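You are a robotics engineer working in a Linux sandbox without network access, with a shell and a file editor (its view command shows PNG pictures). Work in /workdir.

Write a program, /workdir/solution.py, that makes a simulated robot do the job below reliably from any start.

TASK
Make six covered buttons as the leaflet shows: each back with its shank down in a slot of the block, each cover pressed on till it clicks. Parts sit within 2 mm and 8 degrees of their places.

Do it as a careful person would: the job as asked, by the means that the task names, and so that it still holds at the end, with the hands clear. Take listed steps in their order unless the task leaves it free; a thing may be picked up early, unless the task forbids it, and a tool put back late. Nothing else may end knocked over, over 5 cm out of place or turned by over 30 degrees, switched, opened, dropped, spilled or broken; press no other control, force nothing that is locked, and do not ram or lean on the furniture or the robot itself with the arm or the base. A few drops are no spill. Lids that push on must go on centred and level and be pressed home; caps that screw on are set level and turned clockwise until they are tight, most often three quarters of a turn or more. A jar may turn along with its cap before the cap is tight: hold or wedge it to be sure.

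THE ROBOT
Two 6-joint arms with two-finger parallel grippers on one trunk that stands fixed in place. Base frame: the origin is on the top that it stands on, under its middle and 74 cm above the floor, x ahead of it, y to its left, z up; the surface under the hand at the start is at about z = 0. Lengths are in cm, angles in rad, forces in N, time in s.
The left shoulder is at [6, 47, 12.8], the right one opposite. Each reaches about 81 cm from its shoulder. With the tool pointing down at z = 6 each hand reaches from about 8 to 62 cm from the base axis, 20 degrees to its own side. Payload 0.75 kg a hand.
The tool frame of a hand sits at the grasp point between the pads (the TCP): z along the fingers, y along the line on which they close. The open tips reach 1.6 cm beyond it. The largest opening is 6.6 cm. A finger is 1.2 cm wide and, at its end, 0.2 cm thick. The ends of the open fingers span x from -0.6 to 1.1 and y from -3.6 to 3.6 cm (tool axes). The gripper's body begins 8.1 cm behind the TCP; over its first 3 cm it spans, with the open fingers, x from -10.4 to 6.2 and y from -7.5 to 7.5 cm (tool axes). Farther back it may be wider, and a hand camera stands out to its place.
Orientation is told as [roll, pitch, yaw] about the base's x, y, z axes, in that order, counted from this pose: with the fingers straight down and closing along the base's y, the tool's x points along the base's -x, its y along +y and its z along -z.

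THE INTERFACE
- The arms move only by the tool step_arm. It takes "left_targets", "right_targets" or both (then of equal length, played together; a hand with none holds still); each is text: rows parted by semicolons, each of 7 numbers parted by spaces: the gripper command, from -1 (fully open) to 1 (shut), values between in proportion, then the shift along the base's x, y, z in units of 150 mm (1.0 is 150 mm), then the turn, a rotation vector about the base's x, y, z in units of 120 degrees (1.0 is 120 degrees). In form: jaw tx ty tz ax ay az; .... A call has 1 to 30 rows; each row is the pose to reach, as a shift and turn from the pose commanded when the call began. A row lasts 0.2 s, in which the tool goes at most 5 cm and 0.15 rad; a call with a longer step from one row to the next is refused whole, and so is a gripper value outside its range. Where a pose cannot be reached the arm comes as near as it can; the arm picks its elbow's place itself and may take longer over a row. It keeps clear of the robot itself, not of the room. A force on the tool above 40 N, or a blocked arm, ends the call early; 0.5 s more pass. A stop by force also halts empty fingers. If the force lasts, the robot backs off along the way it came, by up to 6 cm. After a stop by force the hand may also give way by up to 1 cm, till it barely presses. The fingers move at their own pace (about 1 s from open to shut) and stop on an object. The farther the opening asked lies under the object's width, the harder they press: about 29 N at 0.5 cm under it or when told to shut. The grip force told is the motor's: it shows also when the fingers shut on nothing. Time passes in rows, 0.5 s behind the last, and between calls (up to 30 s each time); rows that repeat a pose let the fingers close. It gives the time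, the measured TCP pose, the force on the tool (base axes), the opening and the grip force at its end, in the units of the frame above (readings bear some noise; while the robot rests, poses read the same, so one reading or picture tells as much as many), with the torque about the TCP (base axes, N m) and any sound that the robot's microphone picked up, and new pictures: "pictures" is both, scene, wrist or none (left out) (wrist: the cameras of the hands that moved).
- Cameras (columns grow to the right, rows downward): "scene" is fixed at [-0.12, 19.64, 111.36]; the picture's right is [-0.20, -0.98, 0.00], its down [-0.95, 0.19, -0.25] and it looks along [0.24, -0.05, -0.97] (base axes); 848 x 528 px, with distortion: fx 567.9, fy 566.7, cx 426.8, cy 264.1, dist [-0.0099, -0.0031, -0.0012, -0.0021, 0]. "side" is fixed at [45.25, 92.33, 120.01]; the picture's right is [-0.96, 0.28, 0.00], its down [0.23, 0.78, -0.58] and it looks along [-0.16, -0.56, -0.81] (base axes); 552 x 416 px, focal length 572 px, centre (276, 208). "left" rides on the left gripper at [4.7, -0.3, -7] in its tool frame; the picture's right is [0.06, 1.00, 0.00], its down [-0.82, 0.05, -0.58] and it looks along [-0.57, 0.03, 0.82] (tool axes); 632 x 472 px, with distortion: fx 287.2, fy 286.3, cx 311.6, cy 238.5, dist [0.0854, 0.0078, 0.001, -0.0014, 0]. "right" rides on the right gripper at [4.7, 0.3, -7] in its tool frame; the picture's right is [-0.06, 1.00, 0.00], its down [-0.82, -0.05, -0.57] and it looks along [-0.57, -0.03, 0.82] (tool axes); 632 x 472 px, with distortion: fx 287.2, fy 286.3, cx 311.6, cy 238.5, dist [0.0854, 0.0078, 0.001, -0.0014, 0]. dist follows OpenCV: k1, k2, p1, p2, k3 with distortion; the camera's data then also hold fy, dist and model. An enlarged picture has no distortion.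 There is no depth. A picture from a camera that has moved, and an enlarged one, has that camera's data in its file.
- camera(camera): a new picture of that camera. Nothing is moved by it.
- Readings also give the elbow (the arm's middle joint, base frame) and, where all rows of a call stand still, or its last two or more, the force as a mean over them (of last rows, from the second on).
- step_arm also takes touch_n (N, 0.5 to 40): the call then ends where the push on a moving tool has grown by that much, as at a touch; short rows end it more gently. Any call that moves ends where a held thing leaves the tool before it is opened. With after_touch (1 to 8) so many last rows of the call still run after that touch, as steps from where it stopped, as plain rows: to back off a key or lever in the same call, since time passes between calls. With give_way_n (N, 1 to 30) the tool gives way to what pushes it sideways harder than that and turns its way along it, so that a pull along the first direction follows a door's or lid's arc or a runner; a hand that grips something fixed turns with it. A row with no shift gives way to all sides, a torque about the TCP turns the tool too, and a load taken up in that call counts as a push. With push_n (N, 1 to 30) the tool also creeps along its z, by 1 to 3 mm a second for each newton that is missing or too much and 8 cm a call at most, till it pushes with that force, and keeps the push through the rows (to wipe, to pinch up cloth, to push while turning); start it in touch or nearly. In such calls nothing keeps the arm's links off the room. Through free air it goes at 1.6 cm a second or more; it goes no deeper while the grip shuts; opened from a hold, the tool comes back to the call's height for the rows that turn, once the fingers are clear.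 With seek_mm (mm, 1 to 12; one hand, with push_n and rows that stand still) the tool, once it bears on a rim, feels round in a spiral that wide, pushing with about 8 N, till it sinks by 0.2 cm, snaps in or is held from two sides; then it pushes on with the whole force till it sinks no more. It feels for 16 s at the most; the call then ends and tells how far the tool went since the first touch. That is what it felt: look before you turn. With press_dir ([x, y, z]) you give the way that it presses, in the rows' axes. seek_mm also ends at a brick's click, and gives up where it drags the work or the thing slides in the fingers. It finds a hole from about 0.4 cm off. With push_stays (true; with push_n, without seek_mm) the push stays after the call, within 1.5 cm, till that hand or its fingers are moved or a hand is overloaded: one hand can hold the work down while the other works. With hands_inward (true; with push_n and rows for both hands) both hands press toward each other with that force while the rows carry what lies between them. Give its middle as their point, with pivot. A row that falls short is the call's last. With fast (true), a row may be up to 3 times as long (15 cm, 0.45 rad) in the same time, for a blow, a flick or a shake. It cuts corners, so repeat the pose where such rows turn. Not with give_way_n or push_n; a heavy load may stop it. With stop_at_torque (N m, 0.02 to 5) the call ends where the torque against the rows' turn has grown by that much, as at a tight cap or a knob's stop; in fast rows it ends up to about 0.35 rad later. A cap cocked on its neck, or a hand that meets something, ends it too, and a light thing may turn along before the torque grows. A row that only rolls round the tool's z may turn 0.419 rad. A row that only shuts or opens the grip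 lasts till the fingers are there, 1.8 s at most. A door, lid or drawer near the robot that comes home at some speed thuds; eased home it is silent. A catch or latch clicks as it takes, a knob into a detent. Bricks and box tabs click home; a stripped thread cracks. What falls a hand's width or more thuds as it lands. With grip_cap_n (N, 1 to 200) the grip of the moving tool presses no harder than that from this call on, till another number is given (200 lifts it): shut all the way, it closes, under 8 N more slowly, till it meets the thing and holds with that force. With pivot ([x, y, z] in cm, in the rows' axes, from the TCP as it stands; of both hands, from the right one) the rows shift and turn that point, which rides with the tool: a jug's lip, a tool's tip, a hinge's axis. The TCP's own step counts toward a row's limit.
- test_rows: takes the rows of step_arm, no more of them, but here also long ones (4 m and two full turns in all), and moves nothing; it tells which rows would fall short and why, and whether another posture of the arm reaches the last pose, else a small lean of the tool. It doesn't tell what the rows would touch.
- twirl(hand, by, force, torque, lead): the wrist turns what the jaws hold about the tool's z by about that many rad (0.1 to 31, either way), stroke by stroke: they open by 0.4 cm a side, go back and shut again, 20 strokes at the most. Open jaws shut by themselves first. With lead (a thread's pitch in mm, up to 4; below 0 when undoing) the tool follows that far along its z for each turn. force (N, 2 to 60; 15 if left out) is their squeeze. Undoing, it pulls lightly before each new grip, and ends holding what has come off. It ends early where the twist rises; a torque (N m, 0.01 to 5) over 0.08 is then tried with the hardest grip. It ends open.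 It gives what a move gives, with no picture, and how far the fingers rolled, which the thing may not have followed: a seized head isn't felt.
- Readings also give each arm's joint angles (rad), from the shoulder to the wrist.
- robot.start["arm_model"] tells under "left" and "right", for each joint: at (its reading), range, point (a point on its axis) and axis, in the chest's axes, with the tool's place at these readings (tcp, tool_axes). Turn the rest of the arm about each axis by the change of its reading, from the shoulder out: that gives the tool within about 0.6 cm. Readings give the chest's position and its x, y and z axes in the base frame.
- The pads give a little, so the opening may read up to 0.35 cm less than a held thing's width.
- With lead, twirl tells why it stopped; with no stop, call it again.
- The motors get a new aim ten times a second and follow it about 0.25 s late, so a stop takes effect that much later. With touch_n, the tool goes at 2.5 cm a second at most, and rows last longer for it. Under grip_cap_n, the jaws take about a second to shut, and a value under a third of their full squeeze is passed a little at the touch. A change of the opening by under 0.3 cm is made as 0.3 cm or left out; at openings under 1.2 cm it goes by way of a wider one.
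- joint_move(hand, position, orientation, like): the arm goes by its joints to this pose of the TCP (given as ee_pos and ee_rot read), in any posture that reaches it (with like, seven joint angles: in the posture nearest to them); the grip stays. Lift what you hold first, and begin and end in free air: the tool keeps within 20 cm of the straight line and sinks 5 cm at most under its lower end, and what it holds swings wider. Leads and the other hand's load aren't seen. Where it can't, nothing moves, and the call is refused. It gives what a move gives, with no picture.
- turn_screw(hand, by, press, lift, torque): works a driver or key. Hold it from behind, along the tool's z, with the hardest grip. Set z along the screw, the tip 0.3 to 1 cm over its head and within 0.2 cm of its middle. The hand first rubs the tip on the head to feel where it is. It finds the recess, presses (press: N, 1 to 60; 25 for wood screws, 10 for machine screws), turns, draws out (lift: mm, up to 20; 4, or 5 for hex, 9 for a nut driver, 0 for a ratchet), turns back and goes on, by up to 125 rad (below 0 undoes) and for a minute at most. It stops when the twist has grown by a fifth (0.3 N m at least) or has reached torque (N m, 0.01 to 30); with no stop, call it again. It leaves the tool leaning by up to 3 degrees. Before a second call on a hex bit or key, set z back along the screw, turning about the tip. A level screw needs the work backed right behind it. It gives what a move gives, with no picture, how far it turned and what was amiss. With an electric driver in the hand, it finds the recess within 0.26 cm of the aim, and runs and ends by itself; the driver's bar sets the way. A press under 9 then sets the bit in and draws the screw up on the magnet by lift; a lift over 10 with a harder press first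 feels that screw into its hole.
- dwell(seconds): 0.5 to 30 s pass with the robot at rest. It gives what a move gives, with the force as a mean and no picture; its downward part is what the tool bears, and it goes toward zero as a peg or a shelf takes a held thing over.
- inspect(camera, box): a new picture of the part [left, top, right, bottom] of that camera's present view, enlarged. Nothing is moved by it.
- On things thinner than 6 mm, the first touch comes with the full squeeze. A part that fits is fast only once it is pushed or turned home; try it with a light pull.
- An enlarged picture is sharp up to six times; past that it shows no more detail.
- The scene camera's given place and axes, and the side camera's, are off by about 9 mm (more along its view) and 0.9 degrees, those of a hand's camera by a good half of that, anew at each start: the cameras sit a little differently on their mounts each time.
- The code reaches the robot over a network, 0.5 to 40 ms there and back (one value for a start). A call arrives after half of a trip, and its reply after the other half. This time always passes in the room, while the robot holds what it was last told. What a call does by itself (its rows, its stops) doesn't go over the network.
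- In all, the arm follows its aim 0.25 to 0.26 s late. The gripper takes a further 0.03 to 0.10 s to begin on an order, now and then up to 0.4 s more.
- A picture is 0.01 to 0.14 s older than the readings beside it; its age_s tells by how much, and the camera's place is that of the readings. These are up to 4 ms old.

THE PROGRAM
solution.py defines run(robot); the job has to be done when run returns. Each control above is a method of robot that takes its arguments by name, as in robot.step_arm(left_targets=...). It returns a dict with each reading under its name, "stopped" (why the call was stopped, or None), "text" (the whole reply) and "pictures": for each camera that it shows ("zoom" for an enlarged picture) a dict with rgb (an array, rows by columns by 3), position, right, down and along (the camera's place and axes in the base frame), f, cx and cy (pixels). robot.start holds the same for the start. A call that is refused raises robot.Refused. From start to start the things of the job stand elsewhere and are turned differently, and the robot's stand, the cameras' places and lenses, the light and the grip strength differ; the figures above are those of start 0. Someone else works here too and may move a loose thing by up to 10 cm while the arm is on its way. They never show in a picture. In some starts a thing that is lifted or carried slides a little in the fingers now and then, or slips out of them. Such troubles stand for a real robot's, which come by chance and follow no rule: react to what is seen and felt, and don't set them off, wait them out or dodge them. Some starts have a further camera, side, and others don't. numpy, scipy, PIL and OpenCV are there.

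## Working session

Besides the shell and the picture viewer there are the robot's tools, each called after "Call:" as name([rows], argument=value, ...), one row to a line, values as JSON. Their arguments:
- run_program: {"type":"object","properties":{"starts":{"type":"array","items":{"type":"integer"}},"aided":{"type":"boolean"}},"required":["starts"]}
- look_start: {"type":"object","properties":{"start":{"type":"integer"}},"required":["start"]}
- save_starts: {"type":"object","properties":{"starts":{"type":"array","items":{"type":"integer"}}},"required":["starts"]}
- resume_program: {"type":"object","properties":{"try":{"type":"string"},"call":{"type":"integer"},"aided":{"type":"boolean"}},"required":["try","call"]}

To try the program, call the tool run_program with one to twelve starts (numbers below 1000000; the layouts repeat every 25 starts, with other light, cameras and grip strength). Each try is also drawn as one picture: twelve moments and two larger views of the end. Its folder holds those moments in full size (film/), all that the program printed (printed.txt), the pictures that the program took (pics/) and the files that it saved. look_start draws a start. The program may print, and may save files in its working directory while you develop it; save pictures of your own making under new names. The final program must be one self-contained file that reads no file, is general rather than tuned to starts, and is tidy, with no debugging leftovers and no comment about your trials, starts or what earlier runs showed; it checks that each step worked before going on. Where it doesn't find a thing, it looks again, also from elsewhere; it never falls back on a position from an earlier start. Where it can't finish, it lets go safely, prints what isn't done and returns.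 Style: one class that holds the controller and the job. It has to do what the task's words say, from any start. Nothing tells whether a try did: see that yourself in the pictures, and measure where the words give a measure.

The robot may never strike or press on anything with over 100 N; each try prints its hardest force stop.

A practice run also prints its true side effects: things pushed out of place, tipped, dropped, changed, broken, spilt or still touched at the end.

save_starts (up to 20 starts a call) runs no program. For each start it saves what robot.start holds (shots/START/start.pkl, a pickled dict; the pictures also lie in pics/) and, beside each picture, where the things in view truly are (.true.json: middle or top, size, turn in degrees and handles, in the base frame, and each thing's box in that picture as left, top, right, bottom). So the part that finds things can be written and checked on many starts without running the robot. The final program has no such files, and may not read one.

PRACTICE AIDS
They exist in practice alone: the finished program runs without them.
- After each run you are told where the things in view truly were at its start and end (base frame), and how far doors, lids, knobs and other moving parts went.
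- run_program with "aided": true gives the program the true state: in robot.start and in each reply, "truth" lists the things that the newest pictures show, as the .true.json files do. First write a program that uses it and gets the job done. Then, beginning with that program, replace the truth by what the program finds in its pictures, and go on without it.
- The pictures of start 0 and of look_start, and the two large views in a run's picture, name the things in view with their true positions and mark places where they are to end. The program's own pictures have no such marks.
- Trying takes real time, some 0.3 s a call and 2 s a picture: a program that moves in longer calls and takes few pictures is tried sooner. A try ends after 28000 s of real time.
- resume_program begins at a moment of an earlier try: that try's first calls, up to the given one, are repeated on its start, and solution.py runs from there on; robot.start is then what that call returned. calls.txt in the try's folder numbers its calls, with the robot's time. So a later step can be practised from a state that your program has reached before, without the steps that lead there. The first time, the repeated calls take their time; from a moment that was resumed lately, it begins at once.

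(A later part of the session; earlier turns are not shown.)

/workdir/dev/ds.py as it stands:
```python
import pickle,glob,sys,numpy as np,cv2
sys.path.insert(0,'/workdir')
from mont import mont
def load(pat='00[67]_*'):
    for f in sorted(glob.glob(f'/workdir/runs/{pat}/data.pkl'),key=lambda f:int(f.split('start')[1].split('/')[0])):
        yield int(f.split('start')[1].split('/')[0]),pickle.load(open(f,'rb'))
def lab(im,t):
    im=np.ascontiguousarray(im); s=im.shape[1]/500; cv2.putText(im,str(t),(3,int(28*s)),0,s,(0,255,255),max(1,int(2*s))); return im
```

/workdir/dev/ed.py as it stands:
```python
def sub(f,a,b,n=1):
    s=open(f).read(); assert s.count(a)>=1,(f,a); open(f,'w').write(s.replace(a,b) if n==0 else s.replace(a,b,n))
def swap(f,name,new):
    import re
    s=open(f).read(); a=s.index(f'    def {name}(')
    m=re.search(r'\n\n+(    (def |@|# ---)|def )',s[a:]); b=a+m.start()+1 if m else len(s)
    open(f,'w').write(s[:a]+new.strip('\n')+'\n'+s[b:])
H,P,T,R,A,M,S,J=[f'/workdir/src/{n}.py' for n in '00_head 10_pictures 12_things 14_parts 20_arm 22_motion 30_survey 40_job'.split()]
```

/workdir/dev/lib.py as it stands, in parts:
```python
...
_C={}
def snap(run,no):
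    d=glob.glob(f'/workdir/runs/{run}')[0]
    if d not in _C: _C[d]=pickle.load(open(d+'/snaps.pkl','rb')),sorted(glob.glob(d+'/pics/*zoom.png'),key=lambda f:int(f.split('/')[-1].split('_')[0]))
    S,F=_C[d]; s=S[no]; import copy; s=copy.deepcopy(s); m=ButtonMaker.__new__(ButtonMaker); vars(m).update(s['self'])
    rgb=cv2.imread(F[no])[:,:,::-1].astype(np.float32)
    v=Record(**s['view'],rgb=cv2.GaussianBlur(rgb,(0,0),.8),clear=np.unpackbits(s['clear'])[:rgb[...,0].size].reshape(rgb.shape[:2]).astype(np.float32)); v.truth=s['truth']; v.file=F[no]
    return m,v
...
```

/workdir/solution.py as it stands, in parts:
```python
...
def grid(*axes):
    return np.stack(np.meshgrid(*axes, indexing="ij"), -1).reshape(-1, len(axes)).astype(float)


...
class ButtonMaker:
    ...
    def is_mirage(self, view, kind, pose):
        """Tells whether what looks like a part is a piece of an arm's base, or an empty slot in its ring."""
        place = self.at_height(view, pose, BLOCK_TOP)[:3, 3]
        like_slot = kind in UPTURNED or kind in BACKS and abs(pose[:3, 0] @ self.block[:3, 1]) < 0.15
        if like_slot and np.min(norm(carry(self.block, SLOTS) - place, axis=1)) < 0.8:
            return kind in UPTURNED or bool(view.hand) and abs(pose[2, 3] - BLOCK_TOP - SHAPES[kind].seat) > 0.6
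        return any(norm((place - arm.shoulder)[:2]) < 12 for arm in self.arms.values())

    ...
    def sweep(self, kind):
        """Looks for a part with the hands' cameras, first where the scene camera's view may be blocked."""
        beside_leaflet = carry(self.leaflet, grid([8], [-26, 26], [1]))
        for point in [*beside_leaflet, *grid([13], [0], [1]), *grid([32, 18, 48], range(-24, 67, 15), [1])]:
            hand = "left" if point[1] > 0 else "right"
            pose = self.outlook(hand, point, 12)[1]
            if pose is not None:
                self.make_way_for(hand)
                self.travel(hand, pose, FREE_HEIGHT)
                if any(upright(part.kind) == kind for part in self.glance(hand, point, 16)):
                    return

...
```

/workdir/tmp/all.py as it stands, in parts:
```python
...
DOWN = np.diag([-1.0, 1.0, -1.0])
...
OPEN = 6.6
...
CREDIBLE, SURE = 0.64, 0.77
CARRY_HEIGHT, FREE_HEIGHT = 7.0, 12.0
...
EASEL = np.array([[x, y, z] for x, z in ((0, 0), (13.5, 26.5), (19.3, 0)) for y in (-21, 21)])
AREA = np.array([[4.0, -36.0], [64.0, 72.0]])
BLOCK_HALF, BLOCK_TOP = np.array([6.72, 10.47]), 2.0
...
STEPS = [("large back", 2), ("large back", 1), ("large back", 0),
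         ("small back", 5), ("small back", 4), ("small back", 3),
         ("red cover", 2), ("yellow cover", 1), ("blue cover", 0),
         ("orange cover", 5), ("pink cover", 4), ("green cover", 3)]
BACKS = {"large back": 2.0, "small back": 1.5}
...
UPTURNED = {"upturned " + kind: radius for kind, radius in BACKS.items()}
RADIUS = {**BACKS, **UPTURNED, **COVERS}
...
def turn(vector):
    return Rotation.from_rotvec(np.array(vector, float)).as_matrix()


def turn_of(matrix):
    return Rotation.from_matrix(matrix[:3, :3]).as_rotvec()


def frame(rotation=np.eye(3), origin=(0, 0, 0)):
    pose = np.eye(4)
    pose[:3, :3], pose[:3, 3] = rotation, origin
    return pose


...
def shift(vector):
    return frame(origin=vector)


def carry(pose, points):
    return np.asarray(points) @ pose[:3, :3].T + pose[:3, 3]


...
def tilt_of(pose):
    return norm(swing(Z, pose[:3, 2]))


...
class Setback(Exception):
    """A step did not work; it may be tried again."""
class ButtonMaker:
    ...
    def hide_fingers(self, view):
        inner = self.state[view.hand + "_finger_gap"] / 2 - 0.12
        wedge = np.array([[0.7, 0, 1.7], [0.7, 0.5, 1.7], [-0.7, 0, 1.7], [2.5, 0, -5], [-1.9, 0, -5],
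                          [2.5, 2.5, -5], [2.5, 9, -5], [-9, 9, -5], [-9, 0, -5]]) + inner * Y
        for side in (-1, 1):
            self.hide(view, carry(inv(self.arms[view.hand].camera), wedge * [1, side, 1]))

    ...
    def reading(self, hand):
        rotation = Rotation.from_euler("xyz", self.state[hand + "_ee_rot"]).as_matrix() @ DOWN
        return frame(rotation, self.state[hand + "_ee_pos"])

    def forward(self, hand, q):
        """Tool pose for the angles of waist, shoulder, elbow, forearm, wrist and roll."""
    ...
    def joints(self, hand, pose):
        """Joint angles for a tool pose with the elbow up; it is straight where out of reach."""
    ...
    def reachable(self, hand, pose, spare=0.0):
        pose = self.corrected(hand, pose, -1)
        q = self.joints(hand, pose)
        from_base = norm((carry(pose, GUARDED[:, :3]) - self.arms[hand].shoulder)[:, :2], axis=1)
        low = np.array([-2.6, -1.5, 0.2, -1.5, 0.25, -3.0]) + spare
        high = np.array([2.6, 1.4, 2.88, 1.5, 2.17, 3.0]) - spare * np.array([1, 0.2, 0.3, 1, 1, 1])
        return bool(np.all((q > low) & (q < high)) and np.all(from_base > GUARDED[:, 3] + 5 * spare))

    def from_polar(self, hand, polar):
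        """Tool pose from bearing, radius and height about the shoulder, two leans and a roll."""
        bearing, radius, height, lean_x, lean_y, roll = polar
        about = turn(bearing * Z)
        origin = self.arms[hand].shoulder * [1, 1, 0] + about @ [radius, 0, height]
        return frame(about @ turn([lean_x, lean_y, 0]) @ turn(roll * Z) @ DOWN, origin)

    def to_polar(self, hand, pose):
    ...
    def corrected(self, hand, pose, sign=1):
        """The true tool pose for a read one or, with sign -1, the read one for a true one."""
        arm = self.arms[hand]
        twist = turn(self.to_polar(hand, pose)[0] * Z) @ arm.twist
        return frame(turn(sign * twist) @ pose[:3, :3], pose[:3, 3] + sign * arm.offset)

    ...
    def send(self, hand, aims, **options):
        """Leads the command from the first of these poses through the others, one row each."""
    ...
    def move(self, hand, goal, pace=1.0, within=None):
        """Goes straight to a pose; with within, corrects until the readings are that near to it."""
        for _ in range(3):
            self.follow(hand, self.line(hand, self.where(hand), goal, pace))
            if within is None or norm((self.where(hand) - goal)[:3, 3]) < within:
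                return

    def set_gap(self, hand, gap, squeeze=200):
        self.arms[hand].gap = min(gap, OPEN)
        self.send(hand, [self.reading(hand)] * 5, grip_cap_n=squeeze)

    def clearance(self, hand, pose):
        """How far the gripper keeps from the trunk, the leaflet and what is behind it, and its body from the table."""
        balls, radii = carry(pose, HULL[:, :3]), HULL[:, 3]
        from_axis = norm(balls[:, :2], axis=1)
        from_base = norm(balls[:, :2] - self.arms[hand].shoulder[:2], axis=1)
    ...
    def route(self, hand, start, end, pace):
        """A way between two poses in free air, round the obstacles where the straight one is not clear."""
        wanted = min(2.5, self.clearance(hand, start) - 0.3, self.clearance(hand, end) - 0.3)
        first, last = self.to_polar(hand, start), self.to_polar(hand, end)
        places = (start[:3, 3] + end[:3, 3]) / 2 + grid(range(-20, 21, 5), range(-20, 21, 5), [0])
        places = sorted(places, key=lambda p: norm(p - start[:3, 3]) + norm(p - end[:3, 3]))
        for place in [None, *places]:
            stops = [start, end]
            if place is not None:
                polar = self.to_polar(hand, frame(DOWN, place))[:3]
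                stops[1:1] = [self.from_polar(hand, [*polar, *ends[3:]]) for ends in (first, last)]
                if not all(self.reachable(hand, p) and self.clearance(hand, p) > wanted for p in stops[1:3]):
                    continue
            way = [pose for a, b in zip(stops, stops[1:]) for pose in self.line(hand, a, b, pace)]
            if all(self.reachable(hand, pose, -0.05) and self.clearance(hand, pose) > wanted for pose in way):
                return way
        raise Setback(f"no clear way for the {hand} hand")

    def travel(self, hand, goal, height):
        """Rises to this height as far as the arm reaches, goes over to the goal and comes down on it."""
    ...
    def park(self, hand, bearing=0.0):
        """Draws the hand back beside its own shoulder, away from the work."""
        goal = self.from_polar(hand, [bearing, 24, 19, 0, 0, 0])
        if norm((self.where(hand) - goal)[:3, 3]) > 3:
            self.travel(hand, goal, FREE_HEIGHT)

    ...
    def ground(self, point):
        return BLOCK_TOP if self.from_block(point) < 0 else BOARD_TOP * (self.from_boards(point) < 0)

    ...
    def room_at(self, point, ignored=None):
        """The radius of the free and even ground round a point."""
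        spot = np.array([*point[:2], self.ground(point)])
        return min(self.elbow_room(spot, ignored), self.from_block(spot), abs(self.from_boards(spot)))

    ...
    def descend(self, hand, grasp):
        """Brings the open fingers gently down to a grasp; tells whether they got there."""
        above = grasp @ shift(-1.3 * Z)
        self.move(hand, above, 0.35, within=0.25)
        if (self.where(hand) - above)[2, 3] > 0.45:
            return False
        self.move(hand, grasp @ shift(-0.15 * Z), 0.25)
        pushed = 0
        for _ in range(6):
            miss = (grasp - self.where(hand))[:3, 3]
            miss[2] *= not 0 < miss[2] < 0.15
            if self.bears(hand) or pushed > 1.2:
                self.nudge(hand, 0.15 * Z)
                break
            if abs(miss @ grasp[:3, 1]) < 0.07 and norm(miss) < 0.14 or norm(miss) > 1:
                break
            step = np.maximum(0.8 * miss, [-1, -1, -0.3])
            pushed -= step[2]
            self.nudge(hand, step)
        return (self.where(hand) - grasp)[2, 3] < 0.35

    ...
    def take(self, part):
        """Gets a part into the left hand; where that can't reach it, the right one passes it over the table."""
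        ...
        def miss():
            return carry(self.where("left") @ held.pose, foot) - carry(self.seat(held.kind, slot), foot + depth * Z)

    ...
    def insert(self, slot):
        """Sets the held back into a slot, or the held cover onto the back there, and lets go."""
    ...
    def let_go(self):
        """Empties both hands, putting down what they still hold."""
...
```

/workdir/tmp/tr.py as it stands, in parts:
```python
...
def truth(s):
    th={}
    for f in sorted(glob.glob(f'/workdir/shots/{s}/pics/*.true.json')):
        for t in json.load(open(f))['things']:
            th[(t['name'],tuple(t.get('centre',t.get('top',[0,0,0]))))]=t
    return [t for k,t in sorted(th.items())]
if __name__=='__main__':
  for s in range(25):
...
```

View /workdir/tmp/m.png

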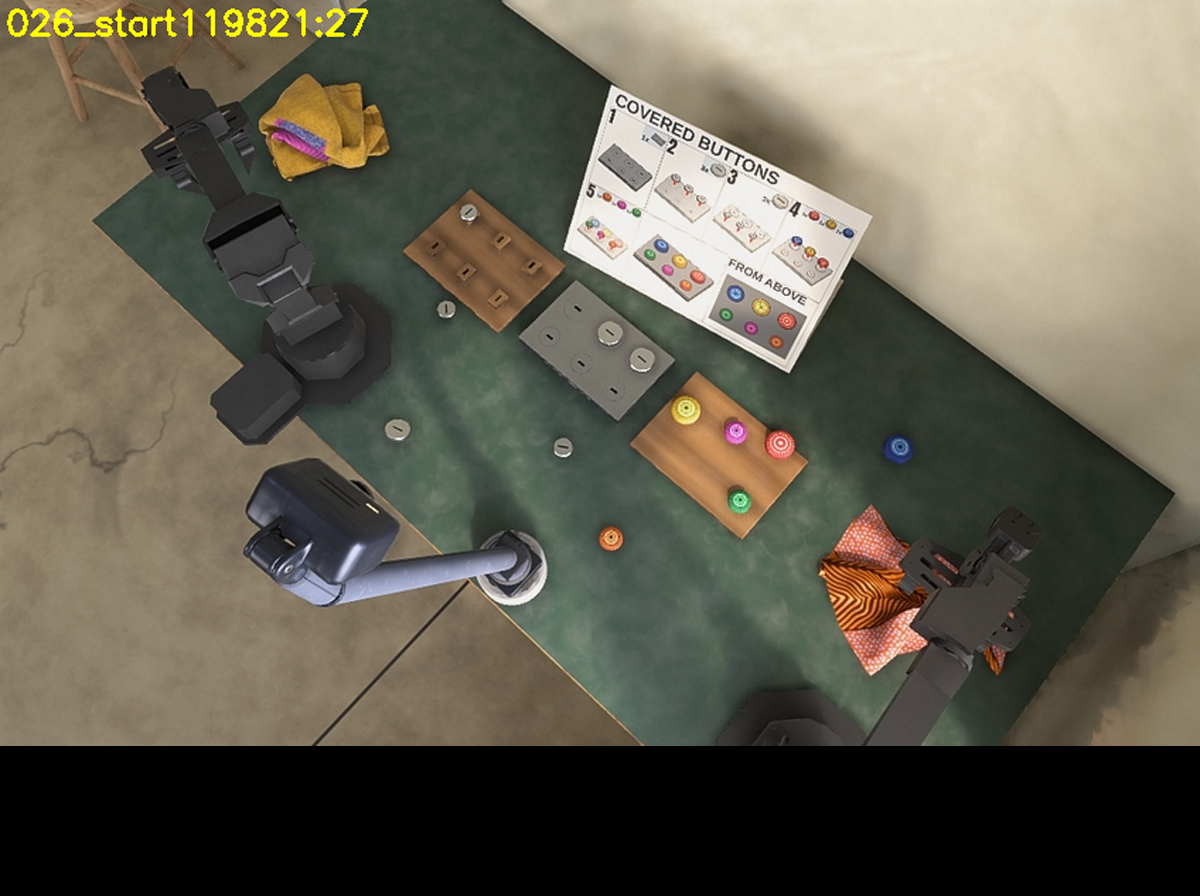

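```bash
cd /workdir && cat > tmp/e1.py <<'EOF'
import sys; sys.path.insert(0,'dev')
from ed import *
swap(M,'line','''
    def line(self, hand, start, end, pace, curved=False):
        """Poses at most pace apart, straight on or curved round the shoulder, turning as the wrist's joints allow."""
        first, last = self.to_polar(hand, start), self.to_polar(hand, end)

        def at(share):
            polar = first + share * (last - first)
            if not curved:
                polar[:3] = self.to_polar(hand, frame(DOWN, start[:3, 3] + share * (end - start)[:3, 3]))[:3]
            return self.from_polar(hand, polar)

        rough = [at(share) for share in np.linspace(0, 1, 5)]
        count = 1 + int(4 * max(max(norm((a - b)[:3, 3]) / pace, norm(turn_of(a @ inv(b))) / 0.1)
                                for a, b in zip(rough, rough[1:])))
        return [at((index + 1) / count) for index in range(count)]
''')
swap(M,'set_gap','''
    def set_gap(self, hand, gap, squeeze=200):
        """Moves the fingers; the joints' lead is taken back, so that the arm does not creep on meanwhile."""
        arm, q = self.arms[hand], self.joints(hand, self.reading(hand))
        aims = [self.forward(hand, q + arm.slack)] + [self.forward(hand, q)] * 4
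        arm.gap, arm.slack = min(gap, OPEN), np.zeros(6)
        self.send(hand, aims, grip_cap_n=squeeze)
''')
sub(M,"for place in [None, *places]:","for place, curved in product([None, *places], (False, True)):")
sub(M,"self.line(hand, a, b, pace)]","self.line(hand, a, b, pace, curved)]")
sub(J,"not 0 < miss[2] < 0.15","not 0 < miss[2] < 0.22")
sub(H,"AREA = np.array([[4.0, -36.0], [64.0, 72.0]])","AREA = np.array([[-2.0, -40.0], [66.0, 74.0]])")
EOF
python tmp/e1.py; grep -n "AREA" src/*.py; cat tmp/tr.py; cd dev; cat > dry.py <<'EOF'
from lib import *
import lib,copy,time
from multiprocessing import Pool
sys.path.insert(0,'/workdir/tmp'); sys.path.insert(0,'/workdir')
from tr import truth
def drive(self,hand,postures):
    prev=self.reading(hand)
    for q in postures:
        p=self.forward(hand,q)
        if norm((p-prev)[:3,3])>4.6 or norm(turn_of(p@inv(prev)))>.14: raise Setback('ROW too long')
        if not self.reachable(hand,self.corrected(hand,p),-.1): raise Setback('UNREACHABLE row')
        prev=p
    self.state[hand+'_ee_pos']=p[:3,3]; self.state[hand+'_ee_rot']=Rotation.from_matrix(p[:3,:3]@DOWN).as_euler('xyz')
def set_gap(self,hand,gap,squeeze=0):
    h=self.arms[hand].held; self.state[hand+'_finger_gap']=2*RADIUS[h.kind] if h else gap
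def touch_down(self,hand,goal):
    self.travel(hand,shift(2.5*Z)@goal,CARRY_HEIGHT); self.move(hand,goal); return .1
B=ButtonMaker; B.drive=drive; B.set_gap=set_gap; B.look=lambda *a:None; B.recognise=lambda s,h,p:p; B.refit=lambda s,v,k,p:p; B.track_block=lambda *a:None; B.feel_in=lambda *a:True; B.touch_down=touch_down; B.bears=lambda *a:False
def state(run):
    lib._C.clear(); snap(run,0); S=list(lib._C.values())[0][0]
    no=next(i for i,s in enumerate(S) if s['self']['loose']); m,_=snap(run,no); m.park('left',1.3); return m
def trial(m0,i,pose):
    m=copy.deepcopy(m0); p=m.loose[i]; p.pose=pose; errs=[]
    for k in range(4):
        try:
            m.take(p); m.insert([s for kk,s in STEPS if kk==p.kind][0]); return errs,True
        except Setback as e:
            errs.append(str(e).replace(p.kind,''))
            try:
                if any(a.held for a in m.arms.values()): m.let_go(); p=m.loose[0]
                m.park('right'); m.park('left',1.3)
            except Setback as e: return errs+['STUCK '+str(e)],False
    return errs,False
def job(a):
    run,seed,N=a; m0=state(run); rng=np.random.default_rng(seed); out=[]
    cloth=[t for t in truth(int(run[9:])%25) if 'shirt' in t['name'] or 'neck' in t['name']]
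    while len(out)<N:
        i=rng.integers(len(m0.loose)); p=m0.loose[i]
        if p.kind in UPTURNED or p.merit<SURE: continue
        c=p.pose[:3,3]+turn(rng.uniform(0,7)*Z)@X*rng.uniform(5,10); c[2]=m0.ground(c); r=RADIUS[p.kind]
        l=carry(inv(m0.leaflet),c)
        if m0.room_at(c,p)<r+.4 or c[0]<-2 or norm(c[:2])<r+6 or min(norm((c-a.shoulder)[:2]) for a in m0.arms.values())<r+10.5 or (-r-.5<l[0]<19.3+r and abs(l[1])<21.5+r): continue
        if any(norm(c[:2]-t['centre'][:2])<9 for t in cloth): continue
        pose=frame(turn(rng.uniform(0,7)*Z)@turn(Y*.42*(p.kind in BACKS)*(rng.random()<.5)),c+1.5*Z)
        out.append((run,i,p.kind,pose,*trial(m0,i,pose)))
    return out
if __name__=='__main__':
    runs=[d.split('/')[-1] for d in sorted(glob.glob('/workdir/runs/02[56]*'))]
    R=sum(Pool(2).map(job,[(r,k+int(sys.argv[2]),int(sys.argv[1])) for k,r in enumerate(runs)],1),[]); pickle.dump(R,open(f'../tmp/dry{sys.argv[2]}.pkl','wb'))
    print(len(R),'failed',sum(not r[-1] for r in R),'setbacks',sum(bool(r[-2]) for r in R))
    for run,i,kind,pose,errs,ok in R:
        if errs: print(ok,run[9:],i,kind,pose[:2,3].round(1),round(tilt_of(pose),1),set(errs))
EOF
time OMP_NUM_THREADS=1 timeout 570 python dry.py 20 0
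```

```text
src/00_head.py:28:AREA = np.array([[-2.0, -40.0], [66.0, 74.0]])
src/12_things.py:101:        plan = self.plan_view(view, *AREA, BOARD_TOP, 2)
src/30_survey.py:69:        parts, size = [], np.ptp(AREA, axis=0) / [2, 3]
src/30_survey.py:70:        for low in AREA[0] + size * grid(range(2), range(3)) - 2:
import json,glob,sys
def truth(s):
    th={}
    for f in sorted(glob.glob(f'/workdir/shots/{s}/pics/*.true.json')):
        for t in json.load(open(f))['things']:
            th[(t['name'],tuple(t.get('centre',t.get('top',[0,0,0]))))]=t
    return [t for k,t in sorted(th.items())]
if __name__=='__main__':
  for s in range(25):
    out=[]
    for t in truth(s):
        if 'size' not in t: out.append(str(t)); continue
        n=''.join(w[:2] for w in t['name'].split() if w!='button')
        out.append(f"{n}({t['centre'][0]:.0f},{t['centre'][1]:.0f}" + (f",y{t['yaw']:.0f}" if 'cover' not in t['name'] and 'n back' not in t['name'] else '')+(f",T{t['tilt']} z{t['centre'][2]}" if t['tilt'] else '')+")")
    print(s,' '.join(out))
480 failed 0 setbacks 0
real	4m16.860s
user	8m7.980s
sys	0m0.377s
```

```bash
cd /workdir && cat > tmp/e1.py <<'EOF'
import sys; sys.path.insert(0,'dev')
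from ed import *
sub(R,"is a piece of an arm's base, or","is a piece of the robot, or")
sub(R,"        return any(norm((place - arm.shoulder)[:2]) < 12 for arm in self.arms.values())","        return norm(place[:2]) < 6 or any(norm((place - arm.shoulder)[:2]) < 12 for arm in self.arms.values())")
sub(S,"*grid([32, 18, 48], range","*grid([32, 18, 48, 6], range")
EOF
python tmp/e1.py; cat src/*.py dev/wrap.py > solution.py; cd dev; OMP_NUM_THREADS=1 nohup nice python dry.py 80 100 > ../tmp/dry100.txt 2>&1 &
sleep 1; sed -n 62,135p /workdir/src/12_things.py
```

```text
            rows += [self.circle(slot, 2.173 if slot[0] > 0 else 1.672, 48, DARK_LINE) for slot in SLOTS]
        rows = np.vstack(rows)
        for slot in sorted(self.filled, key=lambda slot: -norm(SLOTS[slot] - eye)):
            kind = self.filled[slot]
            top = SLOTS[slot] + SHAPES[kind].seat * Z
            for height in np.linspace(0, top[2], 3):
                rise = ((height - rows[:, 2]) / (eye[2] - rows[:, 2]))[:, None]
                rows = rows[norm(rows[:, :2] + rise * (eye[:2] - rows[:, :2]) - top[:2], axis=1) > RADIUS[kind] + 0.08]
            own = self.part_outline(kind, eye - top, 2 if fine else 0)[::4]
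            rows = np.vstack([rows, own + [*top, 0, 0, 0, 0]])
        return rows

    def fit_block(self, view, guess, rough):
        """Fits the block from a pose that may be off by rough; gives it in the base frame."""
        pose = inv(view.pose) @ guess
        scale = view.focal[0] / max(norm(pose[:3, 3]), 11)
        if rough > 0.3:
            reaches = [max(2, rough * share * scale) for share in (1, 0.7, 0.4, 0.25)]
            pose = self.fit(view, pose, lambda eye: self.block_outline(eye, False), reaches, (rough, 0.05)).pose
        reaches = [max(1.5, reach * scale) for reach in (0.25, 0.15, 0.08, 0.06)]
        fitted = self.fit(view, pose, lambda eye: self.block_outline(eye, True), reaches, (rough / 2, rough / 20))
        fitted.pose = view.pose @ fitted.pose
        fitted.share *= min(1, fitted.shown / 0.08)
        return fitted

    def find_block(self, view, low, high):
        """The block's pose as a picture shows it within an area; or None."""
        def merit(fitted):
            return fitted.share * np.sqrt(fitted.shown)

        best = Record(share=0.52, shown=1, pose=None)
        for guess in self.block_guesses(view, low, high):
            best = max(best, self.fit_block(view, guess, 0.9), key=merit)
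            if merit(best) > 0.78:
                break
        return best.pose

    def find_boards(self, view):
        """The wooden boards from right to left; one that shows too small is enlarged to both sides."""
        plan = self.plan_view(view, *AREA, BOARD_TOP, 2)
        hue, saturation, _ = cv2.split(cv2.cvtColor(plan.rgb / 255, cv2.COLOR_RGB2HSV))
        wood = ndimage.binary_fill_holes((hue > 10) & (hue < 50) & (saturation > 0.3))
        labels, count = ndimage.label(ndimage.binary_opening(wood, np.ones((9, 9))))
        boards = []
        for patch in (np.argwhere(labels == index + 1) / plan.scale + plan.low for index in range(count)):
            if len(patch) > 700:
                middle, size, angle = cv2.minAreaRect(patch.astype(np.float32))
                half, yaw = np.sort(size) / 2, np.radians(angle + 90 * (size[0] > size[1]))
                boards.append(Record(pose=frame(turn(yaw * Z), [*middle, BOARD_TOP]),
                                     half=half + 2 * np.clip(BOARD_HALF - half, 0, 1.2)))
        return sorted(boards, key=lambda board: board.pose[1, 3])

    def find_leaflet(self, view):
        """The pose of the middle of the leaflet's foot, x pointing away from its reader; or None."""
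        sheet = self.rectangle([14.85, 0, 0], 14.85, 21, 2.5)
        outward = np.cross(sheet[:, 3:6], Z)
        lean = frame(turn(-1.1 * Y))
        white = np.log(view.rgb.min(2) + 12)
        best = np.array([*(self.block[:2, 3] + [16, 0]), 0.0])
        for spans, margin in (((14, 18, 0.6), 1.0), ((1.5, 1.5, 0.06), 0.35)):
            places = best + grid(*(np.linspace(-span, span, 29) for span in spans))
            cos, sin = np.cos(places[:, 2:]), np.sin(places[:, 2:])
            sides = []
            for side in (-1, 1):
                x, y, z = carry(lean, sheet[:, :3] + side * margin * outward).T
                points = np.stack([places[:, :1] + cos * x - sin * y, places[:, 1:2] + sin * x + cos * y,
                                   z + 0 * cos], -1)
                sides.append(self.sample(white, self.pixels(view, points)))
            scores = np.mean(np.clip(sides[0] - sides[1], -0.3, 1.0) * (np.minimum(*sides) > 2.4), 1)
            best = places[scores.argmax()]
        return frame(turn(best[2] * Z), [*best[:2], 0]) if scores.max() > 0.12 else None
```

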